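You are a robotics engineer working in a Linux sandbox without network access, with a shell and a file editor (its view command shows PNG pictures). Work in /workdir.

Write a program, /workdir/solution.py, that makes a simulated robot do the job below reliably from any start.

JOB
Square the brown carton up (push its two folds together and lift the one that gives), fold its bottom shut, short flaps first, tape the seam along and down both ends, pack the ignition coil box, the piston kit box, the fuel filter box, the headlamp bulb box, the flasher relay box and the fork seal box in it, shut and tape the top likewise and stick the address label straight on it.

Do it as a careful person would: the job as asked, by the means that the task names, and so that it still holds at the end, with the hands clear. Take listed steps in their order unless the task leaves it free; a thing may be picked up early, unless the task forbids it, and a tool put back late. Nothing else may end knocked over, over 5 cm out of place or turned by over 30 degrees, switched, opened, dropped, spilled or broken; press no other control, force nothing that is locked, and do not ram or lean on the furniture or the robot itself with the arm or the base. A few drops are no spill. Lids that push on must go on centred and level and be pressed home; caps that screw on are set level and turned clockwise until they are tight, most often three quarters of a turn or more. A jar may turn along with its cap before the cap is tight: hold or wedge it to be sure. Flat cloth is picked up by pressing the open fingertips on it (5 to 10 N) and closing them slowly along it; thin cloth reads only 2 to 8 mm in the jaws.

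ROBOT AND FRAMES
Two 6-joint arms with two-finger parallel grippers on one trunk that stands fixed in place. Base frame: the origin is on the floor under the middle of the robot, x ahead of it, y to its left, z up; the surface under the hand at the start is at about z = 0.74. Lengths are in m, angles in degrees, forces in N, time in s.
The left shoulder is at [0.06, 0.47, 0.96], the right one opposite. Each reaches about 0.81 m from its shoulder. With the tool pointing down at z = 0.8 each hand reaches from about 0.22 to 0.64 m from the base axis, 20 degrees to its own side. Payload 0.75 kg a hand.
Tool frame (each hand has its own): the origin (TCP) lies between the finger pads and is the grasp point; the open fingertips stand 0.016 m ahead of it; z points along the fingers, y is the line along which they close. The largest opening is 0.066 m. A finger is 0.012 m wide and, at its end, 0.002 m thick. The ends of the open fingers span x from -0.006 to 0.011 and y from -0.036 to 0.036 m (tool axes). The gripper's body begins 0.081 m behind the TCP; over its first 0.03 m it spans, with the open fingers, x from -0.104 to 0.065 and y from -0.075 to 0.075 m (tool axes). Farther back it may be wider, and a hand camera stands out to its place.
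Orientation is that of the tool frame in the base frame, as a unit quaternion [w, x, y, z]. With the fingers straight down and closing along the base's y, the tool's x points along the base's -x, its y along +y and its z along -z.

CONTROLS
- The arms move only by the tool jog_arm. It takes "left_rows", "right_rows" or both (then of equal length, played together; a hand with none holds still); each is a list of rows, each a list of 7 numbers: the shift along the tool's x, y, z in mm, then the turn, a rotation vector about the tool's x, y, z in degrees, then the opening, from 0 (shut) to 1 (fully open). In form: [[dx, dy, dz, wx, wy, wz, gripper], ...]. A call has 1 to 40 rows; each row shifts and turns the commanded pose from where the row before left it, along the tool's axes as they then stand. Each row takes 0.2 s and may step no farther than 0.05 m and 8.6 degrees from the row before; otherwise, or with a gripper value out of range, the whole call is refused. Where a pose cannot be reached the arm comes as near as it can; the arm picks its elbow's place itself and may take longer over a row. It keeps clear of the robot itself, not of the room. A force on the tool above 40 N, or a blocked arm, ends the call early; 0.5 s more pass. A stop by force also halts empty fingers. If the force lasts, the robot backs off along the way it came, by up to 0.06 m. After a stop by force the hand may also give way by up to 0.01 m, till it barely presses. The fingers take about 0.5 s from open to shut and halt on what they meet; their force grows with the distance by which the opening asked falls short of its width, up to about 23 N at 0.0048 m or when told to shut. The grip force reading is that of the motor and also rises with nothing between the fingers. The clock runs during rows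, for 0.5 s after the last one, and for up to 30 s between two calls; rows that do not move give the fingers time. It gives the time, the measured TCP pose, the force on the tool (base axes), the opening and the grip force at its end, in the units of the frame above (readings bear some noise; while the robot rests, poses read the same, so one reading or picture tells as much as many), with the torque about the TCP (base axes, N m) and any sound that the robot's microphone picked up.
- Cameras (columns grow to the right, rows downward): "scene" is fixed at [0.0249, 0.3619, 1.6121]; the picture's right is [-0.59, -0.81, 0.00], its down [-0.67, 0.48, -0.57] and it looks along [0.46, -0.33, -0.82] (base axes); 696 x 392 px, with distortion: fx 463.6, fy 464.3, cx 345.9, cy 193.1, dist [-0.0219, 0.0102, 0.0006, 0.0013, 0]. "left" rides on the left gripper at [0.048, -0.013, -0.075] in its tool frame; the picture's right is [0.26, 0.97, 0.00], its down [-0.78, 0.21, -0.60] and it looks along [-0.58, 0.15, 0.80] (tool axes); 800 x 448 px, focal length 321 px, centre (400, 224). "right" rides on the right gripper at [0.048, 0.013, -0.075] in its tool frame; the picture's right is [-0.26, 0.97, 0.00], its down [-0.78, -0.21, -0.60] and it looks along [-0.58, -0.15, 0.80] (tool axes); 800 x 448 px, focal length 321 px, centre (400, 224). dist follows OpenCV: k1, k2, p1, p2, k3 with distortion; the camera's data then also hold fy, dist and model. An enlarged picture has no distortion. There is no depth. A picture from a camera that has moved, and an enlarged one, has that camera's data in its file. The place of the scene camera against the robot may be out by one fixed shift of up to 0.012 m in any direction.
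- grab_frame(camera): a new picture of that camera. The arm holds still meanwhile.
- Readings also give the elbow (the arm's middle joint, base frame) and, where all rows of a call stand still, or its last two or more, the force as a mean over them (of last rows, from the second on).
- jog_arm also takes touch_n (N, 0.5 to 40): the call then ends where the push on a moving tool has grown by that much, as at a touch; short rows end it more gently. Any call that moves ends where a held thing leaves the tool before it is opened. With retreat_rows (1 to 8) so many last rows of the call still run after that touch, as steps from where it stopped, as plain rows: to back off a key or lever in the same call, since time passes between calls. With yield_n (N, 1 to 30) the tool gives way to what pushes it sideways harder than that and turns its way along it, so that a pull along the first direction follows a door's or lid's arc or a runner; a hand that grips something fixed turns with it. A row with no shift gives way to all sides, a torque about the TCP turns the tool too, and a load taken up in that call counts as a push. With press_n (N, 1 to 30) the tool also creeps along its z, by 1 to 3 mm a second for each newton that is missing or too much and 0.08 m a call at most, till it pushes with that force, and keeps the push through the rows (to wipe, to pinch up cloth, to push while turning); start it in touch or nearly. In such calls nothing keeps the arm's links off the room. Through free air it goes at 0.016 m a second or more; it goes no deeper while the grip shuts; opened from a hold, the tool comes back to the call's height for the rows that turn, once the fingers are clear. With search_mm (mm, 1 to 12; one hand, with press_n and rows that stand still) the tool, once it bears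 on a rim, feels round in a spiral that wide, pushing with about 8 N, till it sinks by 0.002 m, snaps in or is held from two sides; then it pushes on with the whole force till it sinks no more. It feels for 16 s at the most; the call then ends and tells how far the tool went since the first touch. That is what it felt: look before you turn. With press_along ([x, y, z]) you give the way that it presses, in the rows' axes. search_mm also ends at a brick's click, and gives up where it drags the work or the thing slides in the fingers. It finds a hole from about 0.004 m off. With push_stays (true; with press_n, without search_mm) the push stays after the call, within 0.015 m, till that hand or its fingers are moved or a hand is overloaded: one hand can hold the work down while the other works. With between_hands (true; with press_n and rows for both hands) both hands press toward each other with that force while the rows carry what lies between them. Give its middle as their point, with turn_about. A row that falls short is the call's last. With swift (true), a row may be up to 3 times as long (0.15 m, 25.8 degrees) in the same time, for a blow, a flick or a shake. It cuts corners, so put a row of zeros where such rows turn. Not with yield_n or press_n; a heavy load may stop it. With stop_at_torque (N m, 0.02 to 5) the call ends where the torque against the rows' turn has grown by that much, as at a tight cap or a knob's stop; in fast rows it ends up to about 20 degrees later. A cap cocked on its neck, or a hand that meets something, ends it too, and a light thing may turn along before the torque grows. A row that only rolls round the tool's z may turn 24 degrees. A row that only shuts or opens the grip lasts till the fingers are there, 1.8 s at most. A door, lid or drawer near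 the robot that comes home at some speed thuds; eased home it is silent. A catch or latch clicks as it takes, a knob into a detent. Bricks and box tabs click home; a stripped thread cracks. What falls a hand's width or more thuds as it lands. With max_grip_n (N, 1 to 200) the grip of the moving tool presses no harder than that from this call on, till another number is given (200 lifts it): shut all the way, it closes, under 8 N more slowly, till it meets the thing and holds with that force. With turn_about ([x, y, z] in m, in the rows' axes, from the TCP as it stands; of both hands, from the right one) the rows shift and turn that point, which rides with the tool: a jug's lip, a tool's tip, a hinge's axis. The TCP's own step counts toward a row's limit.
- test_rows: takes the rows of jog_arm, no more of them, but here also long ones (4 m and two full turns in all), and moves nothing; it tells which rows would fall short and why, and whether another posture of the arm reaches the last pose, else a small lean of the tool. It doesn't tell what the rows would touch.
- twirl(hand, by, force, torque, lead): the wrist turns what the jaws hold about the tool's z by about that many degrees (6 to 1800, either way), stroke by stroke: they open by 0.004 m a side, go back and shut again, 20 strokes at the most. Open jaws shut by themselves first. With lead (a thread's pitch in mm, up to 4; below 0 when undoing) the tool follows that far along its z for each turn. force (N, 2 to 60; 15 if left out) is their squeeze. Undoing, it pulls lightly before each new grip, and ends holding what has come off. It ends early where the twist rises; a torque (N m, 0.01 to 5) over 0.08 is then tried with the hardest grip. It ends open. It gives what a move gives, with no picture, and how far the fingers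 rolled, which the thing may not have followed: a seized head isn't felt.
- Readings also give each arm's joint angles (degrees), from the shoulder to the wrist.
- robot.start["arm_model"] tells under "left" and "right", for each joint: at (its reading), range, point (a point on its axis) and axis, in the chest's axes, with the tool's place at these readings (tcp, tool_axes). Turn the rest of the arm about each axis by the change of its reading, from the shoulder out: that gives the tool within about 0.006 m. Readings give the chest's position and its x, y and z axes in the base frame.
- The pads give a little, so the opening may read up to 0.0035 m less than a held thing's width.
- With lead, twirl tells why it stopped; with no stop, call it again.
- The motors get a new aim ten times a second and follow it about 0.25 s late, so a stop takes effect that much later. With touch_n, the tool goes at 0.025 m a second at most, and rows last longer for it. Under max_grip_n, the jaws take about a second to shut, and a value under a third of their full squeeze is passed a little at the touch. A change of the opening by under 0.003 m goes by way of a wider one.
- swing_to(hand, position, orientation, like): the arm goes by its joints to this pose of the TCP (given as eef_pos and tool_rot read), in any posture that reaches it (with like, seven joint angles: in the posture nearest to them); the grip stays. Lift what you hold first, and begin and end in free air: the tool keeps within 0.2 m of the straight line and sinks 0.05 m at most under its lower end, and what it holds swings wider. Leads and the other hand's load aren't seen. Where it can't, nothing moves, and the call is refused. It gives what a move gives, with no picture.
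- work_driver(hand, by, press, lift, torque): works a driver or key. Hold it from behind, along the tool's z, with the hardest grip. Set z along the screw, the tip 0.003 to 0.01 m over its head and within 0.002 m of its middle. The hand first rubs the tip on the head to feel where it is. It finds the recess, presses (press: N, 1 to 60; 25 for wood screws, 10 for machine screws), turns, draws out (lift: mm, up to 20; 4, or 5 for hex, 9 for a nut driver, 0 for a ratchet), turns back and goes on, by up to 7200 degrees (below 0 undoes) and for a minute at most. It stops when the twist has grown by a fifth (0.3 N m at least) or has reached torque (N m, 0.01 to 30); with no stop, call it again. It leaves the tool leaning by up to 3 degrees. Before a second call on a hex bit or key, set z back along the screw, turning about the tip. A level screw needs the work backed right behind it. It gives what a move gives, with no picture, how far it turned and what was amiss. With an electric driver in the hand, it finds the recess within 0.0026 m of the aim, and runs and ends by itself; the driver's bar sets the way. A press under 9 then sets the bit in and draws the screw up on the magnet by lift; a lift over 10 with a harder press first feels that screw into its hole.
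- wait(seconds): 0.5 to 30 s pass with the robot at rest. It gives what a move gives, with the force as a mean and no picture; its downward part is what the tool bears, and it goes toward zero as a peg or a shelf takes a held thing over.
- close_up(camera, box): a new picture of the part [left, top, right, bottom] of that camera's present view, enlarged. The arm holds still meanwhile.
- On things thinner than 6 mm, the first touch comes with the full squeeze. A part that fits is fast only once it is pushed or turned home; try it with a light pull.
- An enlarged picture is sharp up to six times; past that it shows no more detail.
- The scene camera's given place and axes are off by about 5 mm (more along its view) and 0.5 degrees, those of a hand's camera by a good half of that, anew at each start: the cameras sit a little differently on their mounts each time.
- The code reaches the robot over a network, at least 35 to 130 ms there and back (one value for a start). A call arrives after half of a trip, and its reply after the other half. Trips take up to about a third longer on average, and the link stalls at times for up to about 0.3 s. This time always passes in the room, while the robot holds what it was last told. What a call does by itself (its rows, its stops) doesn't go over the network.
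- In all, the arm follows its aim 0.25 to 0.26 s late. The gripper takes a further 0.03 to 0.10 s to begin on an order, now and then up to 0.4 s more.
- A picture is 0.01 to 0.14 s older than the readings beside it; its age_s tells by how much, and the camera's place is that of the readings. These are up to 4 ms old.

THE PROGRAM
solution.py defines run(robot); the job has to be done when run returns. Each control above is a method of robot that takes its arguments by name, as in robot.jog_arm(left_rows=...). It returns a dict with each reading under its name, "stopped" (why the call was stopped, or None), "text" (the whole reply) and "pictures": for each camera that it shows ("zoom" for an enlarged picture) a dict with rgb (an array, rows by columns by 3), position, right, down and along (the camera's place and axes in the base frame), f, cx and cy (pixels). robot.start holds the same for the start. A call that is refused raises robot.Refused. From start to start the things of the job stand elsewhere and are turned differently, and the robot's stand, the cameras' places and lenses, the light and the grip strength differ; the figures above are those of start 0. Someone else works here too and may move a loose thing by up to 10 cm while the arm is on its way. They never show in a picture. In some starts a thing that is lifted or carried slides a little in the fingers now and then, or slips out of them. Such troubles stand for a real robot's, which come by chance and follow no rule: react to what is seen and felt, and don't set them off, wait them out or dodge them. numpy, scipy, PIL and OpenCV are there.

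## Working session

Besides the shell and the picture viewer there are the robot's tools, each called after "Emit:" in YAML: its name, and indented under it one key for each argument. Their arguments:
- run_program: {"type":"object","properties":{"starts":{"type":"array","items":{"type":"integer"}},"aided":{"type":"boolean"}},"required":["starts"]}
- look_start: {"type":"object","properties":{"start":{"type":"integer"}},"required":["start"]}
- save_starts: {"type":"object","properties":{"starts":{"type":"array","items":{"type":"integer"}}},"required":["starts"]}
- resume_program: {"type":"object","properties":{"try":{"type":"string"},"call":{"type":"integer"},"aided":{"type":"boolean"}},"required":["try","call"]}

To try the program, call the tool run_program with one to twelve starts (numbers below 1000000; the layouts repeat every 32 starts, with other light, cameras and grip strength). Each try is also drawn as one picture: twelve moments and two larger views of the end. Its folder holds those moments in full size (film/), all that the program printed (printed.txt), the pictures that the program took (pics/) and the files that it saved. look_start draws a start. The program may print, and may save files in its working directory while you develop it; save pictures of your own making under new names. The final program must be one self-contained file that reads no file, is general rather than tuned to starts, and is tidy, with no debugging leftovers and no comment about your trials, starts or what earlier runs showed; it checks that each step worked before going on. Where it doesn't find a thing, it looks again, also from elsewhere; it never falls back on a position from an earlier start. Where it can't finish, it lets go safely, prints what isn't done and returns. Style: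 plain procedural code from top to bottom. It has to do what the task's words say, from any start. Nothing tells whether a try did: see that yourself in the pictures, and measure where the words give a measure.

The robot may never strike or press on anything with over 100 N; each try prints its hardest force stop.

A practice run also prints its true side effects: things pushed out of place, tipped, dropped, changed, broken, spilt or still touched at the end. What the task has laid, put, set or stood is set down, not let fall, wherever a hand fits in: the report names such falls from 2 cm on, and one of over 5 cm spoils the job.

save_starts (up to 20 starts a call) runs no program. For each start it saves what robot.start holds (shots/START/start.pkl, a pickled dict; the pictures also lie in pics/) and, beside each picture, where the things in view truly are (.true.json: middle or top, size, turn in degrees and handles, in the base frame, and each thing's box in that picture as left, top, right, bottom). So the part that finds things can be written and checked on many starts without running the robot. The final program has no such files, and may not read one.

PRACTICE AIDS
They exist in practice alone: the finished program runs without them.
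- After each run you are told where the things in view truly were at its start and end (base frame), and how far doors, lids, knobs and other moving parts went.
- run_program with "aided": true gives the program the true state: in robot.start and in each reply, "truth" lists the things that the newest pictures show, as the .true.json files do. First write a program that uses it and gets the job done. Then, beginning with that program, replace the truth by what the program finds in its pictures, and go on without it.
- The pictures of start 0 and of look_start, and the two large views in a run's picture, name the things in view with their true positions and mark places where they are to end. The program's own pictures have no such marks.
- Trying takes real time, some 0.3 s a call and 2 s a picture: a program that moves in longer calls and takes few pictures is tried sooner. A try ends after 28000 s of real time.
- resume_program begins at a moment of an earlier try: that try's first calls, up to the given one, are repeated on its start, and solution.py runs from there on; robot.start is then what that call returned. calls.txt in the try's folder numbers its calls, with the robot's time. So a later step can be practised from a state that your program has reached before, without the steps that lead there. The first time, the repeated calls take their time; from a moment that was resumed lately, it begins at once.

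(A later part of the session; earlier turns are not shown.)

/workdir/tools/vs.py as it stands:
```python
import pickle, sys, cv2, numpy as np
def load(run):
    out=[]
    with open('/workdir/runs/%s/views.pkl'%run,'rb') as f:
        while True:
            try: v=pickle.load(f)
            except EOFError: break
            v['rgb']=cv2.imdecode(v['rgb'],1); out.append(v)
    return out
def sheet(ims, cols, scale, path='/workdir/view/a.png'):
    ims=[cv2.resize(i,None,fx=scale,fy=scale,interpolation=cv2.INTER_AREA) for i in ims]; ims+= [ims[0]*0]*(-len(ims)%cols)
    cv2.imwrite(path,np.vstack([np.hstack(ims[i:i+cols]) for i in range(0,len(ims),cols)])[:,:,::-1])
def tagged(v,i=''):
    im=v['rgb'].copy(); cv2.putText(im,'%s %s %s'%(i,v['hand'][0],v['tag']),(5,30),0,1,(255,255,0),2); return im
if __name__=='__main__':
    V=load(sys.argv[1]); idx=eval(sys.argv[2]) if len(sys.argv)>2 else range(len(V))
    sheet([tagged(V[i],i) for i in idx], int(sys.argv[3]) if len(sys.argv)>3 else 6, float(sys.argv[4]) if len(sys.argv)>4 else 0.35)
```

```bash
cd /workdir && cat src/open.py src/shut.py
```

```text
FLAT_PLACE = np.array([0.486, -0.05, -91])

def feel_down(hand, at, start):
    """Lowers the hand in small steps till it bears on something; gives the height at which it stands then."""
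    for z in np.arange(start, start - 0.025, -0.002):
        move(**{hand: at(z)}, speed=0.03)
        above = (pose(hand)[0] - aimed(hand)[0])[2]
        if MOCK() and z < 0.001: return 0.0 #dev
        if above > 0.0028:
            note('felt down', hand, round((z + above) * 1e3, 1)) #dev
            return z + above
    raise Trouble('the %s hand feels nothing under it' % hand)

def slide_flat(middle, K, goal):
    """Both hands' fingertips press on the flat carton and take it along."""
    end = np.append(goal[:2], middle[2]), turned(EZ, goal[2])
    halfway = between((middle, K), end, 0.5)[1]

    def at(hand, t, z):
        side, (place, axes) = np.sign(SHOULDER[hand][1]), between((middle, K), end, t)
        return tip(place + axes @ halfway.T @ [-0.03, 0.1 * side, z], tool([0.25, -0.25 * side, -1], -EX), 0)

    for hand in HANDS:
        swing(**{hand: [at(hand, 0, 0.08), at(hand, 0, 0), at(hand, 1, 0)]})
    move(**{h: at(h, 0, 0.02) for h in HANDS}, speed=0.1)
    move(**{h: [at(h, 0, 0.012)] * 3 for h in HANDS}, speed=0.04, push={h: -EZ * 6 for h in HANDS})
    move(**{h: [at(h, t, 0.012) for t in np.linspace(0, 1, 7)] for h in HANDS}, speed=0.05,
         push={h: unit(at(h, 1, 0)[0] - at(h, 0.8, 0)[0]) * 1.5 - EZ * 6 for h in HANDS})
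    rep('slid') #dev
    move(**{h: [pose(h)] * 2 for h in HANDS}, push={h: -EZ * 3 for h in HANDS})
    move(**{h: shifted(aimed(h), EZ * 0.08) for h in HANDS}, speed=0.1)
    park('right')
    S['where']['flat carton'] = goal

def turning_stroke(place, turn):
    """The flat carton is turned near the table's front, midway between the tray and the tape roll."""
    spot = np.array([0.375, (tray_edge() + S['where']['tape gun'][1] + 0.08) / 2 - 0.01])
    return np.append(spot, place[2] + np.clip(turn, -33, 33) * (np.linalg.norm(place[:2] - spot) < 0.03))

def place_flat():
    for _ in range(12):
        middle, K = see_flat()
        off = S['where']['flat carton'] - FLAT_PLACE
        off[2] = nearest_turn(off[2], 0, 360)
        if -0.007 < off[0] < 0.014 and abs(off[1]) < 0.035 and -7 < off[2] < 5:
            return middle - K[:, 0] * HW, K
        slide_flat(middle, K, FLAT_PLACE + [0, np.clip(off[1], -0.025, 0.025), 0] if abs(off[2]) < 22 else turning_stroke(FLAT_PLACE + off, -off[2]))
    raise Trouble('the flat carton does not slide to its place')

def pinning(flat, v, z, u=0.022):
    """The left fingertips, shut, at the edge of the lower layer."""
    middle, K = flat
    R = K @ tool([0, sind(48), -cosd(48)], EX)
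    return tip(middle + K @ [u, v, z] + R[:, 1] * 0.002 * np.sign(R[2, 1]), R)

def hooking(flat, u, z, v=-0.108, lean=22):
    """The right hand, open, with the pad of its outer finger facing the fold."""
    middle, K = flat
    R = K @ tool([-sind(lean), 0, -cosd(lean)], -EY)
    return tip(middle + K @ [u, v, z] + R[:, 1] * MAX_OPENING / 2, R, 1)

def fold_at(flat, angle):
    s, c = sind(angle), cosd(angle)
    return hooking(flat, 0.11 + 0.142 * c + 0.003 * s - 0.015 * s * c, 0.002 + 0.148 * sind(angle - 2) - 0.015 * s,
                   -0.108 + 0.03 * np.clip((angle - 40) / 50, 0, 1), 22 + 0.2 * max(angle - 15, 0))

def pin_lower_layer(flat):
    """The lower layer juts out a little: the left fingertips nudge the upper layer's edge and go down along it."""
    height = 0.0055
    for edge in (-0.12, -0.117, -0.114, -0.111):
        move(left=[pinning(flat, edge - 0.017, height + 0.004), pinning(flat, edge - 0.017, height), pinning(flat, edge - 0.013, height)], speed=0.03)
        settle('left', tolerance=0.0007)
        where = lambda: ((pose('left')[0] - pinning(flat, 0, 0, 0)[0]) @ flat[1] * 1e3).round(1) #dev
        w0 = where() #dev
        move(left=pinning(flat, edge, height), speed=0.02)
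        w1 = where() #dev
        move(left=[pinning(flat, edge, 0.002), pinning(flat, edge + 0.001, 0), pinning(flat, edge, -0.005, 0.02)], speed=0.02)
        level = (pose('left')[0] - pinning(flat, edge, 0)[0])[2]
        rep('pinned %s %s %s' % (w0, w1, where()), ['left']) #dev
        if 0.0015 < level < 0.0052 or MOCK(): #dev
            return edge #dev
        if 0.0015 < level < 0.0052:
            return edge
        move(left=pinning(flat, edge, level + 0.005), speed=0.03)
        height += 0.0012 * np.sign(0.0035 - level)
    move(left=pinning(flat, -0.14, 0.06), speed=0.1)

def lift_fold(flat):
    """With the lower layer held down, the right hand pushes one fold toward the other and lifts it; gives where the carton then lies."""
    swing(left=[pinning(flat, -0.137, 0.08), pinning(flat, -0.137, 0)], right=[hooking(flat, 0.272, 0.1), hooking(flat, 0.272, 0), fold_at(flat, 138)])
    move(left=pinning(flat, -0.137, 0.015), right=hooking(flat, 0.272, 0.015), speed=0.1)
    lower = shifted(flat, EZ * feel_down('left', lambda z: pinning(flat, -0.137, z), 0.007))
    upper = shifted(flat, EZ * feel_down('right', lambda z: hooking(flat, 0.272, z), 0.007))
    S['table'] = min(lower[0][2], upper[0][2])
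    move(right=hooking(upper, 0.272, 0.003), speed=0.03)
    edge = pin_lower_layer(lower)
    if edge is None:
        move(right=hooking(upper, 0.272, 0.08), speed=0.1)
        return None
    lower, upper = (shifted(layer, flat[1][:, 1] * (edge + 0.124)) for layer in (lower, upper))
    move(right=hooking(upper, 0.268, 0.003), speed=0.03)
    settle('right')
    upper = shifted(upper, flat[1][:, 0] * -0.002)
    move(right=hooking(upper, 0.25, 0.003), speed=0.02)
    move(right=[fold_at(upper, angle) for angle in (6, 10, 15)], speed=0.03)
    move(left=[pinning(lower, -0.111, -0.005, 0.02), pinning(lower, -0.115, -0.01, -0.01)], speed=0.02)
    rep('lifted', pic=flat[0]) #dev
    return upper

def hold_again(flat, angle):
    outside = shifted(fold_at(flat, angle), flat[1] @ [0.05, 0, 0.003])
    swing(left=[pinning(flat, -0.155, 0.05), pinning(flat, -0.115, 0, 0)], right=[shifted(outside, EZ * 0.06), fold_at(flat, 138)])
    move(left=[pinning(flat, -0.14, 0.012, 0), pinning(flat, -0.112, 0.008, 0), pinning(flat, -0.115, -0.011, 0)], right=outside, speed=0.05)

def fold_past_square(flat, angle):
    """Card springs back, so the walls go well past upright and stay there for a while."""
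    move(right=[fold_at(flat, a) for a in np.linspace(angle, 90, 16)], speed=0.06)
    move(left=pinning(flat, -0.115, -0.011, 0), speed=0.03)
    move(right=[fold_at(flat, a) for a in np.linspace(90, 139, 10)], speed=0.08)
    take_reply(S['robot'].wait(seconds=6))
    rep('sheared', pic=True) #dev
    move(right=[fold_at(flat, a) for a in np.linspace(139, 88, 7)], speed=0.1)
    move(right=[shifted(fold_at(flat, 88), flat[1] @ by) for by in ([0.06, 0, 0.003], [0.1, 0, 0.02])], speed=0.1)
    move(left=[pinning(flat, *at) for at in ((-0.118, 0.009, 0), (-0.155, 0.05, 0), (-0.165, 0.17, -0.2))], speed=0.1)

def square_up():
    shear = 90
    for _ in range(6):
        if shear > 70:
            S['solids'] = []
            flat, angle = lift_fold(place_flat()), 15
            if flat is None:
                continue
        else:
            flat, angle = (middle, K), 90 - shear
            hold_again(flat, angle)
        fold_past_square(flat, angle)
        S['solids'] = [(flat[0] + flat[1] @ [0.02, 0, HW], flat[1], np.array([0.14, HH + FLAP, HW + BOARD]))]
        middle, K, shear = see_tube(*flat)
        if shear < 8:
            return middle, K, shear
        S['where']['flat carton'][:2] = (middle + K[:, 0] * HW)[:2]
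    raise Trouble('the flat carton does not open')

def stand_up(middle, K, shear):
    """The right hand takes the upper bottom flap and stands the carton on its top flaps."""
    corner = np.array([sind(shear), 0, cosd(shear)]) * (HW + BOARD / 2)
    centre = middle + EZ * BOARD / 2 + K @ corner
    hold = lambda centre, K, back=0.0, opening=0: (centre + K @ (corner - EY * (HH + FLAP - 0.022 + back)), K @ tool(EY, EX), opening)
    B = turned(EZ, TAPING_PLACE[2])
    end, upright = np.append(TAPING_PLACE[:2], S['table'] + HH + FLAP), B @ turned(EX, -90)
    carry = [hold(centre + EZ * 0.04, K), hold(np.array([0.45, -0.05, 0.91]), K @ turned(EX, -30)),
             hold(np.array([0.385, -0.07, 0.91]), turned(EZ, -29) @ K @ turned(EX, -76)), hold(end + EZ * 0.03, upright)]
    swing(right=[hold(centre + EZ * 0.035, K, 0.085, 1)] + carry)
    move(right=hold(centre, K, 0.05, 1))
    move(right=hold(centre, K, 0, 0.8), speed=0.08)
    grip(right=0, rows=4)
    rep('pinch') #dev
    S['solids'] = []
    move(right=carry, speed=0.12)
    move(right=hold(end - EZ * 0.002, upright), speed=0.04)
    rep('down') #dev
    grip(right=0.5)
    move(right=hold(end, upright, 0.07, 0.5), speed=0.1)
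    S['carton'], S['shear'] = (end + EZ * HH, B), shear
    keep_clear_of_carton()

def fold_short_flap(hand):
    """One hand's fingertips fold the flap on its end well past level, while the other hand holds the other end."""
    rim, U, N = carton_frame()
    lever, other, s = 0.045, HANDS[hand == 'left'], 1 if hand == 'left' else -1

    def pad(angle, shift=0.0):
        lean = 20 - 7 * np.clip((angle - 30) / 60, 0, 1)
        R = turned(N, 12 * (s > 0)) @ tool(-EZ * cosd(lean) + N * s * sind(lean), -N * s)
        return tip(rim + U * (shift + s * (HL - 0.0015 - lever * sind(angle) + 0.0055 * cosd(angle))) + N * s * 0.02
                   + EZ * (lever * cosd(angle) + BOARD * sind(angle) - 0.003), R)

    if hand == 'left':
        clamp = rim - U * (HL + BOARD / 2) + turned(EZ, -S['shear']) @ N * 0.028 + EZ * 0.006, tool(-EZ, N)
        away, around, holding = (*shifted(clamp, EZ * 0.095), 0.7), (*clamp, 0.7), (*clamp, 0)
    else:
        away, around, holding = brace(other, 0.025, -0.011), brace(other, 0.002), brace(other)
    swing(**{other: [away, holding]})
    swing(**{hand: [pad(-20, s * 0.018), pad(125)]})
    mock_free('near', 'far') #dev
    move(**{hand: pad(-20), other: around}, speed=0.08)
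    move(**{other: [holding] * 4})
    rep('holding', pic=rim) #dev
    shift = 0.0
    for angle in (0, 25, 50, 75, 100, 125):
        force = (0.15 + 0.0006 * angle) / lever * (0.6 if angle < 10 else 1)
        move(**{hand: [pad(angle - 12, shift), pad(angle, shift)], other: holding}, speed=0.05,
             push={hand: -(U * s * cosd(angle) + EZ * sind(angle)) * force, other: U * s * max(0, cosd(angle)) * force * 0.8})
        shift = (pose(other)[0] - aimed(other)[0]) @ U
        rep('fold %d' % angle) #dev
    take_reply(S['robot'].wait(seconds=3))
    rep('folded', pic=rim) #dev
    move(**{hand: [pad(100, shift), shifted(pad(65, shift), EZ * 0.005), shifted(pad(30, shift + s * 0.02), EZ * 0.01)], other: holding}, speed=0.1)
    move(**{other: [around] * 3 + [away]}, speed=0.1)
    keep_clear_of_carton(near=70, far=70 * (s < 0))
    rep('released') #dev

def fold_short_flaps():
    for hand, flap in zip(HANDS, (0, 2)):
        for _ in range(3):
            fold_short_flap(hand)
            if see_carton()[flap] > 45:
                break
        else:
            raise Trouble('a short flap does not stay folded')

def on_long_flap(hand, angle, over, pitch, lift=0.0, shift=0.0):
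    rim, U, N = carton_frame()
    inward, along, skew = (N, 0.05, 20) if hand == 'left' else (-N, -0.035, -22)
    R = tool((inward * cosd(skew) - U * sind(skew)) * cosd(pitch) - EZ * sind(pitch), -EZ)
    p = rim + EZ * lift + U * along + inward * (shift - HW) + turned(np.cross(EZ, inward), angle) @ (EZ * (FLAP + min(over, 0)) - inward * BOARD)
    return p - R @ [0.0085 + 0.194 * max(over, 0), 0, 0.016 - max(over, 0)], R, 0

def holding(skew, pitch, opening, across):
    rim, U, N = carton_frame()
    R = tool((N * cosd(skew) - U * sind(skew)) * cosd(pitch) - EZ * sind(pitch), -EZ)
    return rim + EZ * BOARD + U * 0.062 + N * across - R @ [0.0085, opening * MAX_OPENING / 2, 0.016], R, opening

def press_long_flap(hand, steps):
    inward = carton_frame()[2] * (1 if hand == 'left' else -1)
    for angle, over, pitch, force in steps:
        move(**{hand: on_long_flap(hand, angle, over, pitch)}, speed=0.06, push={hand: -EZ * force + inward * 2 * (angle < 70)})
        rep('%s %d' % (hand, angle)) #dev

def fold_long_flaps():
    """The right hand holds the short flaps down till the left long flap lies on them; in the end the left hand holds both long ones."""
    rim, U, N = carton_frame()
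    flap = on_long_flap
    wedge = tip(rim + N * 0.028, tool(-N * cosd(72) - EZ * sind(72), -EZ), 1)
    across = holding(70, 50, 0.6, -0.02)
    by_the_edge = [(angle, 0.018, pitch, force) for angle, pitch, force in ((0, 0, 7), (15, 0, 11), (30, 0, 12), (45, 3, 10), (62, 14, 8))]
    swing(right=shifted(wedge, EZ * 0.05), left=[flap('left', 0, 0.03, 0, 0.02), flap('left', 90, -0.012, 30), across])
    mock_free('near', 'far', 'left') #dev
    move(right=shifted(wedge, EZ * 0.03), left=flap('left', 0, 0.02, 0, 0.002), speed=0.1)
    move(right=shifted(wedge, -EZ * 0.008), speed=0.04, push={'right': -EZ * 6})
    rep('shorts down', pic=True) #dev
    press_long_flap('left', by_the_edge)
    move(left=[flap('left', 45, 0.018, 3, 0.002), flap('left', 25, 0.018, 0, 0.012), flap('left', 10, 0.0, 20, 0.012, -0.012), flap('left', 15, -0.017, 35)], speed=0.1)
    press_long_flap('left', [(angle, -0.017, 35, force) for angle, force in ((35, 3), (55, 5), (75, 7), (90, 13))])
    grip(right=0.4)
    move(right=shifted(wedge[:2], EZ * 0.06 + N * 0.01 - U * 0.01), speed=0.1)
    rep('out', pic=True) #dev
    keep_clear_of_carton(90, 0, 90, 90)
    mock_free('near', 'far', 'left', 'body') #dev
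    swing(right=[flap('right', 0, 0.03, 0, 0.02), flap('right', 84, 0.018, 35)])
    mock_free('near', 'far', 'left', 'body', 'right') #dev
    move(right=flap('right', 0, 0.02, 0, 0.002), speed=0.06)
    press_long_flap('right', by_the_edge + [(74, 0.018, 26, 9), (84, 0.018, 36, 14)])
    move(left=[flap('left', 90, -0.017, 35, 0.02), shifted(across, EZ * 0.02), shifted(across, EZ * 0.006)], speed=0.1)
    move(left=across, speed=0.04, push={'left': -EZ * 20})
    move(right=[shifted(flap('right', 84, 0.018, 36), EZ * 0.02), flap('right', 90, -0.02, 36, 0.08)], speed=0.1)
    keep_clear_of_carton(90, 90, 90, 90)
    mock_free('near', 'far', 'left', 'body', 'right') #dev
    rep('held', pic=rim) #dev

def fold_shut():
    fold_short_flaps()
    for _ in range(2):
        fold_long_flaps()
        if min(see_carton(('right', 'right'))[1::2]) > 75:
            return
        move(left=shifted(aimed('left'), EZ * 0.03), speed=0.05)
        keep_clear_of_carton(70, 25, 70, 25)
        come_away('left', carton_frame()[0][2] + 0.12)
        see_carton()
    raise Trouble('the long flaps do not go down')
```

```bash
cd /workdir && cat src/find.py src/pack.py src/label.py
```

```text
FLAT = block([-0.1865, -0.1255, 0], [0.1865, 0.1255, 0.009])
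GUN = np.vstack([block([-0.0645, -0.0105, -0.014], [0.0645, 0.0105, 0.014]), disc([0.124, 0.025, 0.0265], 0.037)])
OTHER_VIEWS = np.array([(-0.02, 0, 0), (-0.09, 0.06, 0.02), (0.03, -0.06, 0.05), (-0.1, -0.05, 0.08), (0.04, 0.08, 0.1)])

def nearest_turn(angle, to, period=180):
    return to + (angle - to + period / 2) % period - period / 2

def slot_shade(views, place):
    """How dark the flat carton's top is along the slots between its flaps, if it lies so."""
    grid = placed(np.stack(np.broadcast_arrays(np.linspace(-0.043, -0.027, 17)[:, None], np.outer([-1, 1], np.linspace(0.06, 0.12, 20)).ravel(), 0.009), axis=-1), place)
    shades = []
    for v in views:
        shown = sampled(v, v['free'], grid).min(axis=0) > 0
        across = sampled(v, v['hsv'][2], grid)[:, shown]
        shades += list(1 - across.min(axis=0) / across.max(axis=0))
    return np.mean(shades)

def take_stock(views):
    """First places of all things, from the pictures that calibrated the arms."""
    where = S['where'] = {}
    for name, side, within in (('flat carton', 0, 0.2), ('tray', 0.3, 0.2), ('tape gun', -0.3, 0.22), ('label', -0.42, 0.22)):
        where[name] = find_top(views, name, np.array([0.43, side]), within)[1]
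    for name in BOXES:
        where[name] = find_top(views, name, where['tray'], 0.17)[1]
    where['label'][2] = nearest_turn(where['label'][2], 0)
    where['flat carton'] = max((where['flat carton'] - [0, 0, turn] for turn in (0, 180)), key=lambda place: slot_shade(views, place))
    note('stock', *['%s %s' % (n[:3], judge(n)) for n in where]) #dev

def locate(name, hand, faces=None, count=1, turns=(0,)):
    """Finds a thing again from above, looking from elsewhere if it does not show; gives the point under its middle and its axes."""
    views, last, (kind, length, _, height) = [], S['where'][name], S['size'][name]
    target = np.append(last[:2], S['table'] + height)
    S['tag'] = name #dev
    for shift in OTHER_VIEWS:
        views.append(prepare(look_at(hand, target, target + shift + EZ * (0.2 + 0.35 * length))))
        if MOCK(): return np.append(last[:2], S['table']), turned(EZ, last[2]) #dev
        if len(views) < count:
            continue
        match, place = find_top(views[-count:], name, last, 0.13 + 0.025 * (len(views) - count))
        place[2], found = nearest_turn(place[2], last[2]), match > 1.4
        if faces is not None:
            place, agrees = max((fit(views[-count:], kind, lambda x: placed(faces, x), place + [0, 0, turn], [0.003, 0.003, 1], np.array([0.004, 0.004, 2]))
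                                 for turn in turns), key=lambda fitted: fitted[1])
            found = match > 0.8 and agrees > 0.8
        note('locate', name, round(match, 2), faces is not None and round(agrees, 2), judge(name, place)) #dev
        if found:
            S['where'][name] = place
            return np.append(place[:2], S['table']), turned(EZ, place[2])
    raise Trouble('the %s is not found' % name)

def tray_edge():
    (_, y, yaw), (_, length, width, _) = S['where']['tray'], THINGS['tray']
    return y - (length * abs(sind(yaw)) + width * abs(cosd(yaw))) / 2

def see_flat():
    return locate('flat carton', 'left', FLAT, 2)

def see_gun():
    return locate('tape gun', 'right', GUN + EZ * GUN_MIDDLE, turns=(0, 180))

def see_label():
    _, length, width, height = S['size']['label']
    middle, axes = locate('label', 'right', block([-length / 2, -width / 2, height], [length / 2, width / 2, height])[:1], 2)
    return middle + EZ * height, axes[:, 0]

def has_moved(name, hand, foot, axes, slack, lift=0.0):
    """Whether the hand, which is near the thing, plainly sees it elsewhere than expected."""
    S['tag'] = 'check' #dev
    if MOCK(): return False #dev
    match, place = find_top([prepare(take_picture(hand))], name, foot, 0.06, lift)
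    note('check', name, lift, round(match, 2), ((place[:2] - foot[:2]) @ axes[:2, :2] * 1e3).round(), judge(name, place)) #dev
    return match > 1.3 and (np.abs((place[:2] - foot[:2]) @ axes[:2, :2]) > np.array([0.014, 0.006]) + slack).any()

def find_fallen_box(name):
    """It may lie on any of its faces; gives whether it is in the carton."""
    (rim, B), (kind, length, width, top), spot = S['carton'], THINGS[name], np.append(pose('left')[0][:2], S['table'])
    S['tag'] = 'fallen' #dev
    view = prepare(look_at('left', rim - EZ * 0.05, rim + EZ * 0.24))
    floor = drawn(view, (block([-HL, -HW, 0], [HL, HW, -0.07])[:1]) @ B.T + rim) & drawn(view, block([-HL, -HW, 0], [HL, HW, FLAP])[:1] @ B.T + rim)
    shown = (cv2.erode((evidence(view, kind) > 0).astype(np.uint8), np.ones((5, 5))) & floor).sum() / floor.sum()
    views, found = [prepare(look_at('left', spot, spot + shift + EZ * 0.32)) for shift in OTHER_VIEWS[:3]], []
    for a, b, height in ((length, width, top - TRAY_FLOOR), (length, top - TRAY_FLOOR, width), (width, top - TRAY_FLOOR, length)):
        S['size'][name] = kind, max(a, b), min(a, b), height + TRAY_FLOOR
        found.append((*find_top(views, name, spot, 0.22), S['size'][name]))
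    match, S['where'][name], S['size'][name] = max(found, key=lambda candidate: candidate[0])
    note('fallen', name, round(shown, 3), [(round(f[0], 2), f[1].round(3)) for f in found], truth().get(name)) #dev
    return match < 1.5 and shown > 0.015

def carton_views(middle, hands, attempt):
    eyes = [(-0.12, 0.2, 0.32), (-0.12, -0.24, 0.32)] if hands == HANDS else [(-0.16, -0.2, 0.3), (0.1, -0.24, 0.3)]
    S['tag'] = 'carton' #dev
    return [prepare(look_at(hand, middle, middle + eye + OTHER_VIEWS[attempt] * attempt / 2)) for hand, eye in zip(hands, eyes)]

def lying_tube(x):
    faces = tube(x[3], np.zeros(4), 2 * HH + FLAP) + turned(EZ, -x[3]) @ EY * (HW + BOARD) + EZ * HH
    return placed(faces @ turned(EX, 90).T, x)

def see_tube(middle, K):
    """The carton on its front wall: that wall's middle, its axes, and by how much the carton is off square (90 is flat)."""
    yaw = np.degrees(logrot(K)[2])
    for attempt in range(3):
        views = carton_views(middle + EZ * 0.05, HANDS, attempt)
        if MOCK(): S['tubes'] = S.get('tubes', 0) + 1; return middle, K, 2 if S['tubes'] > 1 else 20 #dev
        x, agrees = max((fit(views, 'card', lying_tube, np.array([*middle[:2], yaw, shear]), [0.008, 0.008, 3, 6]) for shear in (5, 45, 85)), key=lambda found: found[1])
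        note('tube', round(agrees, 2), x, judge_tube(x)) #dev
        if agrees > 0.75:
            return np.append(x[:2], S['table']), turned(EZ, x[2]), x[3]
    raise Trouble('the carton is not found')

def fit_carton(views, x, height):
    """Only the outline counts: what shows through the mouth is left out."""
    def shape(x):
        faces = tube(x[3], x[4:], height)
        return placed(np.vstack([faces, [faces[::2, 0]]]) + EZ * height, x)

    mouth = placed(block([0.015 - HL, 0.015 - HW, 0], [HL - 0.015, HW - 0.015, height])[:1], x)
    views = [dict(view, free=view['free'] & 1 - drawn(view, mouth)) for view in views]
    maps = [(view, evidence(view, 'card')) for view in views]
    for k in range(4, 8):
        upright = x * (np.arange(8) != k)
        if x[k] > 45 and cover(maps, shape(upright)) > cover(maps, shape(x)) + 500:
            x = upright
    return fit(views, 'card', shape, x, [0.008, 0.008, 3, 3, 6, 6, 6, 6], np.array([0.05, 0.05, 20, 8, 15, 15, 15, 15]))

def see_carton(hands=HANDS):
    """Measures the standing carton anew, beginning with where it should be; gives its flaps' angles."""
    rim, B = S['carton']
    height = rim[2] - S['table']
    x = np.array([*rim[:2], np.degrees(logrot(B)[2]), S['shear'], *S['flaps']])
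    for attempt in range(3):
        views = carton_views(rim - EZ * 0.03, hands, attempt)
        if MOCK(): return S['flaps'] #dev
        x, agrees = fit_carton(views, x, height)
        note('carton', round(agrees, 2), x.round(3), judge_carton(x)) #dev
        if agrees > 0.75:
            S['carton'], S['shear'] = (np.append(x[:2], rim[2]), turned(EZ, x[2])), x[3]
            keep_clear_of_carton(*S['flaps'])
            return x[4:]
    raise Trouble('the carton is not found')

def turn_over():
    (rim, B), place = S['carton'], np.array([0.38, min(0.025, tray_edge() - 0.14), 134])
    start, end = (rim - EZ * 0.07, B), (np.append(place[:2], S['table'] + BOARD + 0.069), turned(EZ, place[2]))
    aloft = (np.array([0.385, -0.02, 0.93]), turned(EZ, 160))
    carry_between_hands([([(start, 0, 32)], 0.02), ([(shifted(start, EZ * 0.04), 0, 25), (aloft, 14, 0)], 0.08), ([(aloft, roll, 0) for roll in range(30, 181, 30)], 0.1),
                         ([(shifted(end, EZ * 0.06), 180, -25), (shifted(end, EZ * 0.015), 180, -38)], 0.08), ([(end, 180, -38)], 0.03)], 7)
    S['carton'], S['shear'] = (np.append(place[:2], S['table'] + BOARD + 2 * HH), end[1]), 0
    keep_clear_of_carton()
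    slide_carton(place)

def holding_box(name, middle, axes, opening=0, back=0.0):
    """The left hand, leaning along the box, with its fingertips on both sides of the box's top."""
    height, n = S['size'][name][3] - TRAY_FLOOR, BOXES[name][1]
    R = axes @ tool([-sind(25), 0, -cosd(25)], EX)
    return middle + axes @ [abs(n) - 0.025, 0, height / 2 + 0.002] - R[:, 2] * back, R, opening

def ease(hand, goals):
    """How well the arm reaches all the goals: in metres short of its full stretch."""
    return FULL_REACH - max(np.linalg.norm(goal[0] - goal[1][:, 2] * WRIST_TO_TCP - SHOULDER[hand]) for goal in goals)

def take_box(name):
    _, length, width, top = S['size'][name]
    for attempt in range(6):
        foot, axes = locate(name, 'left')
        middle, loose = foot + EZ * (top + TRAY_FLOOR) / 2, min(1, (width + 0.02) / MAX_OPENING)
        ways = [[holding_box(name, middle, a, 1, 0.09), holding_box(name, middle, a, 1, 0.05), holding_box(name, middle, a, loose), holding_box(name, middle + EZ * 0.05, a)]
                for a in (axes, axes @ turned(EZ, 180))]
        toward_carton = -carton_frame()[2] * np.sign(BOXES[name][1]) - EX * 0.9
        hover, near, around, lifted = max(ways, key=lambda way: min(ease('left', way), 0.025) - 0.01 * way[0][1][:, 2] @ toward_carton)
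        swing(left=[hover, around, lifted])
        move(left=near, speed=0.08)
        if not has_moved(name, 'left', foot, axes, 0.002 * attempt) and move(left=around, speed=0.025, touch_n=13):
            grip(left=0, rows=4)
            if MOCK(): return move(left=lifted, speed=0.1) #dev
            note('gripped', name, S['reply']['left_grip_width'], width) #dev
            if abs(S['reply']['left_grip_width'] - width) < 0.006:
                S['held']['left'] = name
                move(left=lifted, speed=0.1)
                if attempt > 1 or not has_moved(name, 'left', foot, axes, 0.006, 0.05):
                    return
                move(left=around[:2], speed=0.05)
                carry_nothing('left')
            grip(left=loose, rows=4)
        move(left=hover[:2], speed=0.08)
    raise Trouble('the %s cannot be picked up' % name)

def put_box_in(name):
    (_, length, width, top), (u, n, floor) = S['size'][name], BOXES[name]
    height, side, tilt = top - TRAY_FLOOR, np.sign(n), 20 * np.sign(u)
    rim, B = S['carton']
    p, R, _ = holding_box(name, np.zeros(3), np.eye(3))
    S['load']['left'] = np.array([(*(EX * a - p) @ R, 0.03) for a in (0.02 - length / 2, length / 2 - 0.02)])

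    def inside(u, n, z, tilt):
        return holding_box(name, np.append(rim[:2], S['table'] + z) + B @ [u, n, 0], B @ turned(EY, -tilt) @ turned(EZ, -side * 90))

    low = floor + height / 2 * cosd(tilt) + width / 2 * abs(sind(tilt))
    u -= np.sign(u) * (height / 2 * abs(sind(tilt)) + width / 2 * (1 - cosd(tilt)))
    way_in = [inside(0.04, 0, 0.225, -20), inside(0.02, n * 0.5, 0.165, -10), inside(u * 0.55 + 0.01, n, 0.12, tilt * 0.5), inside(u, n, max(low + 0.015, 0.075), tilt), inside(u, n, low + 0.002, tilt)]
    note('ease', name, [round(ease('left', [w]) * 1e3) for w in way_in]) #dev
    swing(left=way_in, speed=0.8)
    mock_free('body') #dev
    move(left=way_in[1:3], speed=0.1)
    move(left=way_in[3:], speed=0.025, touch_n=20)
    rep('down', ['left']) #dev
    carry_nothing('left')
    loose = min(1, (width + 0.007) / MAX_OPENING)
    grip(left=loose, rows=4)
    move(left=[(*w[:2], loose) for w in way_in[-2::-1] if w[0][2] > aimed('left')[0][2]], speed=0.12)
    S['tag'] = 'packed'; rep('out', ['left'], pic=rim) #dev
    t = truth().get(name); t and note('   ', name, ((A(*t['centre']) - rim) @ B * 1e3).round(), t['yaw'], t['tilt']) #dev
    mock_free() #dev

def pack(name):
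    for _ in range(3):
        see_carton(('right', 'right'))
        try:
            take_box(name)
            put_box_in(name)
            return
        except Slipped:
            note('SLIPPED', name, pose('left')[0]) #dev
            come_away('left', carton_frame()[0][2] + FLAP + 0.04)
            if find_fallen_box(name):
                return
    raise Trouble('the %s keeps slipping out of the fingers' % name)

LABEL_LENGTH, LABEL_ASIDE = THINGS['label'][1], 0.03

def pinching(middle, along, pitch, ahead=0.0, lift=0.0, opening=0):
    """The fingertips over and under the near end of a label."""
    R = tool(along * cosd(pitch) - EZ * sind(pitch), np.cross(EZ, along))
    return tip(middle + along * (ahead + 0.014 - LABEL_LENGTH / 2) + EZ * lift, R, opening)

def take_label():
    for attempt in range(4):
        middle, along = see_label()
        at = lambda *w: pinching(middle, along, 35, *w)
        way = [at(-0.026, 0.06, 0.3), at(-0.024, 0.003 * attempt * (-1) ** attempt, 0.3), at(0, -0.002, 0.3)]
        swing(right=way)
        move(right=way[1], speed=0.08)
        settle('right')
        move(right=way[2], speed=0.04)
        grip(right=0, rows=5)
        rep('pinched', ['right']); show('address') #dev
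        move(right=[at(-0.01, 0.005), at(-0.022, 0.02), at(-0.032, 0.05)], speed=0.04)
        move(right=at(-0.02, 0.12), speed=0.1)
        S['tag'] = 'feeder' #dev
        view = prepare(take_picture('right'))
        white = evidence(view, 'white')[drawn(view, placed(block([0, -0.03, 0], [0.05, 0.03, THINGS['label'][3]])[:1], S['where']['label'])) > 0]
        note('white left on the feeder', (white > 0).sum(), len(white)); show('address') #dev
        if MOCK(): white = np.zeros(1) #dev
        if (white > 0).sum() <= 0.45 * len(white):
            R = aimed('right')[1]
            S['load']['right'] = np.array([(*(R.T @ (along * cosd(a) - EZ * sind(a)) * d + [x, 0, 0.016]), 0.022) for d in (0.03, 0.085) for x in (-0.018, 0.018) for a in (10, 45)])
            return
    raise Trouble('the label does not come off its feeder')

def lay_label():
    rim, U, N = carton_frame()
    at = lambda *w: pinching(rim + N * LABEL_ASIDE + EZ * BOARD, -U, *w)
    swing(right=[at(38, 0.01, 0.105), at(40, 0, 0.01), at(40, -0.04, 0.01)], speed=0.7)
    rep('over', ['right'], pic=rim); show('address') #dev
    move(right=[at(39, 0.008, 0.06), at(40, 0, 0.025)], speed=0.05)
    move(right=at(40, -0.002, 0.014), speed=0.02)
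    rep('down', ['right'], pic=rim); show('address') #dev
    grip(right=0.1)
    move(right=at(40, -0.03, 0.012, 0.1), speed=0.02)
    move(right=at(40, -0.045, 0.05, 0.1), speed=0.06)
    carry_nothing('right')
    rep('left', ['right'], pic=rim); show('address') #dev

def press_label():
    rim, U, N = carton_frame()
    R = tool(-EZ - U * 0.15, U)
    dab = lambda u, z: tip(rim + N * LABEL_ASIDE + U * u + EZ * (BOARD + z), R, 0.7)
    swing(right=[dab(-0.045, 0.04), dab(0.05, 0)])
    for u in (-0.045, -0.021, 0.003, 0.027, 0.05):
        move(right=[dab(u, 0.018), dab(u, 0.004)], speed=0.08)
        move(right=[dab(u, 0)] * 4, speed=0.02, push={'right': -EZ * 7})
        rep('dabbed', ['right'], pic=rim); show('address') #dev
        move(right=dab(u, 0.018), speed=0.04)
    move(right=dab(u, 0.07))

def stick_label():
    rim, U, N = carton_frame()
    park('left')
    take_label()
    lay_label()
    press_label()
    see_carton(('right', 'right'))
    S['where']['label'] = np.append((rim + N * LABEL_ASIDE)[:2], np.degrees(np.arctan2(U[1], U[0])))
    S['size']['label'] = (*THINGS['label'][:3], 2 * HH + 2 * BOARD - 0.002)
    askew = np.degrees(np.arcsin(see_label()[1] @ carton_frame()[2]))
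    note('label askew', askew) #dev
    if abs(askew) > 6:
        raise Trouble('the label lies %.0f degrees askew' % abs(askew))
```

```bash
cd /workdir && cat src/dev.py tools/lib.py; ls; ls runs | tail -12
```

```text
np.set_printoptions(precision=3, suppress=True, linewidth=200)
def A(*v): return np.array(v, float)
def note(*a):
    with open('log.txt', 'a') as f: print('%.0f' % S['reply']['t'], *a, file=f)
class Counting:
    def __init__(s, robot, n=0): s.r, s.n, s.start, s.Refused, s.truth = robot, n, robot.start, robot.Refused, robot.start.get('truth', [])
    def __getattr__(s, name):
        f = getattr(s.r, name)
        def call(**k):
            s.n += 1; r = f(**k); s.truth = r.get('truth', s.truth)
            for line in r.get('text', '').split('\n'):
                if re.search('sound|heard|microph', line): note('SOUND', line[:150])
            for h in HANDS:
                if h + '_force' in r and np.linalg.norm(r[h + '_force']) > 24 and name == 'jog_arm' and h + '_rows' in k: note('READS', h, r[h + '_force'], 'stretch %.3f' % np.linalg.norm(chain(h, read_joints(h, r))[2][3] - SHOULDER[h]))
            return r
        return call
MOCK = lambda: type(S['robot'].r).__name__ == 'Mock'
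def truth():
    T = {t['name'].replace('brown carton ', ''): t for t in S['robot'].truth}
    S.setdefault('seen', {}).update(T)
    return T
def snap(cam='scene', at=None, half=0.2, tag=''):
    robot = S['robot']
    if at is None:
        pic = robot.grab_frame(camera=cam)['pictures'][cam]
    else:
        pic = S.get('scenepic') if cam == 'scene' and 'scenepic' in S else robot.grab_frame(camera=cam)['pictures'][cam]
        if cam == 'scene': S['scenepic'] = pic
        d = np.array(at) - pic['position']; z = d @ pic['along']
        u, v = pic['cx'] + pic['f'] * (d @ pic['right']) / z, pic['cy'] + pic['f'] * (d @ pic['down']) / z
        w = abs(half * pic['f'] / z); H, W = pic['rgb'].shape[:2]; u, v = np.clip(u, 0, W), np.clip(v, 0, H)
        pic = robot.close_up(camera=cam, box=[int(max(0, u - w * 1.5)), int(max(0, v - w * 0.85)), int(min(W, u + w * 1.5)), int(min(H, v + w * 0.85))])['pictures']['zoom']
    S['nsnap'] = S.get('nsnap', 0) + 1
    cv2.imwrite('s%03d_%s.jpg' % (S['nsnap'], tag.replace(' ', '_')), pic['rgb'][:, :, ::-1])
    return pic
def checkpoint(name):
    pickle.dump(dict({k: v for k, v in S.items() if k not in ('robot', 'views', 'ba', 'drop')}, calls=S['robot'].n), open('ck_%s.pkl' % name, 'wb')); note('CHECKPOINT', name, 'call', S['robot'].n)
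def restore(robot, path):
    S.update(pickle.load(open(path, 'rb'))); S['robot'] = Counting(robot, S['calls']); S['nsnap'] = 0; S['sounds'] = ''
    if MOCK():
        for h in HANDS: robot.T[h] = fk(h, S['cmd'][h]); robot.q[h] = S['cmd'][h]
    else: take_reply(robot.start)
KNOWN = {0: ([0.4228, 0.3604], [0.79, -0.74, 0.79, -1.81, -1.32, -2.49], [-1.49, -0.45, 0.18, 4.81, -1.11, -3.25]),
         1: ([0.4031, 0.308], [-0.87, 0, 0, 1.39, -0.86, -5], [0.15, -0.13, 0.18, -1.67, 0.46, -0.65]),
         3: ([0.464, 0.3803], [0, 0, 0, 0.06, -0.22, 0.68], [-1.09, -0.14, -0.25, 2.64, 0, 0.52]),
         5: ([0.4366, 0.3826], [0.47, -0.73, 0.25, -1.63, -0.5, 2.86], [-0.16, -0.29, -0.38, 0.04, 1.12, -1.37])}
def begin_known(robot, k=None, left=1.0, right=1.0):
    begin(Counting(robot)); S['grip'].update(left=left, right=right)
    S['k'] = k = k if k is not None else min(KNOWN, key=lambda k: np.linalg.norm(A(*KNOWN[k][0]) - robot.start['left_eef_pos'][:2]))
    S['offset'] = {'left': np.radians(KNOWN[k][1]), 'right': np.radians(KNOWN[k][2])}
    for h in HANDS: resync(h)
def show(*names):
    for n in names:
        for k, t in truth().items():
            if n in k: note('  ', k, {a: b for a, b in t.items() if a not in ('name', 'box', 'size')})
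def flaps_now():
    return {''.join(w[0] for w in n.split()[:2]): t['now'] for n, t in truth().items() if 'now' in t and ('flap' in n or 'wall' in n)}
def rep(tag, hands=HANDS, pic=False):
    if pic is not False: snap(tag=tag) if pic is True else snap(at=pic, half=0.2, tag=tag)
    r = S['reply']; c = truth().get('brown carton'); I = lambda v: str(np.round(v).astype(int).tolist()).replace(',', '')
    note(tag, ' '.join('%s e%s F%s w%.0f' % (h[0], I((pose(h)[0] - aimed(h)[0]) * 1e3), I(felt(h)), r[h + '_grip_width'] * 1e3) for h in hands),
         c and (c['centre'], c['yaw'], c['tilt']), ' '.join('%s%d' % kv for kv in flaps_now().items() if abs(kv[1]) > 1 and kv[0] not in ('lw', 'bw')))
def mock_free(*names):
    if MOCK(): S['robot'].r.obst = {i: b for i, b in S['panels'].items() if i not in names}
def dbg(hand, waypoints):
    import sys
    q0 = ik(hand, *waypoints[0][:2], np.zeros(6))
    for q in (q0, q0 * [1, 1, 1, 1, -1, 1] + [0, 0, 0, np.pi, 0, np.pi]):
        q = (q + np.pi) % (2 * np.pi) - np.pi; out = [np.degrees(q).round().astype(int).tolist()]
        for a, b in zip(waypoints, waypoints[1:]):
            for t in np.linspace(0.1, 1, 10):
                q = None if q is None else ik(hand, *between(a[:2], b[:2], t), q)
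            out.append(None if q is None else np.degrees(q).round().astype(int).tolist())
        print('test line', hand, str(out).replace(', ', ' '), file=sys.stderr)

def record(cam, tag, **extra):
    if MOCK(): return
    pic = snap(cam, tag=tag)
    with open('rec.pkl', 'ab') as f:
        pickle.dump(dict(tag=tag, cam=cam, pic=dict(pic, rgb=cv2.imencode('.png', pic['rgb'])[1]), q=dict(S['q']), offset=S['offset'], truth=S['robot'].truth, carton=S.get('carton'), gun=S.get('gun'), grip=dict(S['grip']), **extra), f)

def dump(view):
    if not MOCK():
        with open('views.pkl', 'ab') as f:
            pickle.dump(dict(view, rgb=cv2.imencode('.png', view['rgb'])[1], tag=S.get('tag', ''), t=S['reply']['t'], n=S['robot'].n, truth=S['robot'].truth, carton=S.get('carton'), gun=S.get('gun')), f)
        truth()
    return view

def judge(name, place=None):
    place = S['where'][name] if place is None else place
    key, off, turn = {'flat carton': ('brown carton', 0.075, 0), 'tray': ('order tray', 0, 90), 'tape gun': ('red tape gun', 0.007, 0), 'label': ('address label', 0, 90)}.get(name, (name, 0, 0))
    t = S.get('seen', {}).get(key)
    if not t: return place.round(3)
    c = t['handles'][0] if name == 'tape gun' else t['centre']; period = 360 if name == 'flat carton' else 180
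    return '(%.0f,%.0f,%.1f)' % ((place[0] - c[0] - off * cosd(t['yaw'])) * 1e3, (place[1] - c[1] - off * sind(t['yaw'])) * 1e3, (place[2] - t['yaw'] - turn + period / 2) % period - period / 2)
def true_shear():
    th = [180 - t['now'] if 'back' in n else t['now'] for n, t in truth().items() if 'wall' in n and 'now' in t]
    return th[0] if th else 90
def judge_tube(x):
    c = S.get('seen', {}).get('brown carton')
    return c and 'off (%.0f,%.0f,%.1f) shear %.0f' % ((x[0] - c['centre'][0]) * 1e3, (x[1] - c['centre'][1]) * 1e3, x[2] - c['yaw'], 90 - true_shear())
def judge_carton(x):
    c, th, up = S.get('seen', {}).get('brown carton'), true_shear(), 1 if S['carton'][0][2] < 0.88 else -1
    if not c: return ''
    u = A(cosd(c['yaw']), sind(c['yaw']), 0); o = A(*c['centre']) + np.cross(u, EZ * up) * (HW * sind(th) + BOARD / 2) + u * HW * cosd(th)
    return 'off (%.0f,%.0f,%.1f) shear %.0f' % ((x[0] - o[0]) * 1e3, (x[1] - o[1]) * 1e3, (x[2] - c['yaw'] + 90) % 180 - 90, 90 - th) + ' ' + ' '.join('%s%d' % kv for kv in flaps_now().items() if abs(kv[1]) > 1 and 'w' not in kv[0])
def where_raised(e):
    import traceback; return [(f.name, f.lineno) for f in traceback.extract_tb(e.__traceback__)][1:]
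def start_up():
    global adjust, find_tracks
    truth()
    for h in HANDS: resync(h)
    S['tag'] = 'survey'
    if MOCK():
        find_tracks = lambda v: (); adjust = lambda v: np.full(24, 50); S['ba'] = dict(x=np.zeros(60)); calibrate(); T = S['seen']
        P = lambda n, off=0, turn=0: A(T[n]['centre'][0] + off * cosd(T[n]['yaw']), T[n]['centre'][1] + off * sind(T[n]['yaw']), T[n]['yaw'] + turn) if n in T else A(0.46, 0.3, 0)
        S['where'] = dict({n: P(n) for n in BOXES}, **{'flat carton': P('brown carton', 0.075), 'tray': P('order tray', 0, 90), 'tape gun': P('red tape gun', -0.087), 'label': P('address label', 0, 90) if 'address label' in T else A(0.46, -0.48, 0)})
    else: take_stock(calibrate())
def gun_in_hand(look=True):
    if look and not MOCK():
        snap(); 'red tape gun' in truth() or snap('right')
    g = truth().get('red tape gun')
    if MOCK() or g is None and 'gun' not in S: hh, d = A(-0.024, 0, -0.022), A(0.068, -0.018, 0.065)
    elif g is None: S['inhand'] = 'unseen'; return S['gun']
    else:
        h = A(*g['handles'][0]); p, R = pose('right'); d = R.T @ (A(*g['centre']) - h); hh = R.T @ (h - p)
    f0 = ry(np.radians(0.5)) @ unit(d * [1, 0, 1]); w0 = -EY; a = np.arcsin((d @ w0) / np.linalg.norm(d)) - np.arctan2(0.018, 0.0935)
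    f = f0 * np.cos(a) + w0 * np.sin(a); w = w0 * np.cos(a) - f0 * np.sin(a)
    S['inhand'] = 'hh%s incl %.0f pry %.0f' % ((hh * 1e3).round().astype(int), np.degrees(np.arctan2(f0[0], f0[2])), np.degrees(a))
    return hh + f * 0.235 - w * 0.033, np.column_stack([f, w, np.cross(f, w)])
def which_start(robot):
    for k in range(20):
        if np.allclose(pickle.load(open('/workdir/shots/%d/start.pkl' % k, 'rb'))['left_eef_pos'], robot.start['left_eef_pos'], atol=0.0006): return k
def arm_drops(drops):
    """drops: [(thing, nth hold, nth send while held, fraction)]: the jaws open there, as if the thing slipped out."""
    global send
    whole, holds, state = send, {}, dict(name=None, n=0)
    def send(rows, **o):
        for h in rows:
            name = S['held'][h]
            if name != state.get(h):
                state[h], state['n'] = name, 0
                holds[name] = holds.get(name, 0) + 1
            state['n'] += bool(name)
            for thing, hold, nth, fraction in drops:
                if name == thing and holds[name] == hold and state['n'] == nth:
                    k = max(1, int(len(rows[h]) * fraction)); note('DROP', name, k, len(rows[h]))
                    whole({h: rows[h][:k] + [[0.0] * 6 + [0.9]] * 3 + [[0.0] * 7] * 3 * (name != 'tape gun')}); S['grip'][h] = 0.9 * (name == 'tape gun'); aim_here(h); resync(h); state[h] = None
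                    raise Slipped('dropped on purpose')
        for h in HANDS:
            if not S['held'][h]: state[h] = None
        return whole(rows, **o)
import sys, os
os.chdir('/workdir')
src = ''.join(open('src/%s.py' % n).read() for n in ('kin', 'geom', 'move', 'dev', 'carton', 'calib', 'see', 'find') if os.path.exists('src/%s.py' % n))
exec(compile(src, 'all', 'exec'))
sys.path.insert(0,'/workdir/tools')
from vs import *
RUNS=['075_start%d'%k for k in (0,1,2,3,4,5,8,16)]+['074_start17']
def use(run, ck='calibrated'):
    S.clear(); S.update(pickle.load(open('runs/%s/ck_%s.pkl'%(run,ck),'rb'))); V=load(run); S.setdefault('table',0.74)
    if 'gain' not in S: S['gain']={h:colour_gain([v for v in V if v['hand']==h and v['tag']=='survey']) for h in HANDS}
    for v in V: v.setdefault('other',(np.zeros((0,3)),np.zeros(0))); prepare(v)
    return V
def overlay(v, faces, kind=None):
    im=v['rgb'].copy()
    if kind: e=evidence(v,kind); im=(im*0.6+np.where(e[...,None]>0,[100,0,100],np.where(e[...,None]<0,[0,0,0],[0,60,100]))).astype(np.uint8)
    for c in np.round(project(v,faces)[0]*16).astype(np.int32): cv2.polylines(im,[c],True,(255,255,0),1,cv2.LINE_AA,4)
    return im
def T_of(V):
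    T={}
    for v in V: T.update({t['name']:t for t in v['truth']})
    return T
exp
old
pics
runs
shots
solution.py
src
src_081
start0
tools
view
081_start4
081_start6
081_start7
082_start10
083_start11
083_start13
083_start14
083_start15
083_start16
083_start19
083_start2
083_start9
```

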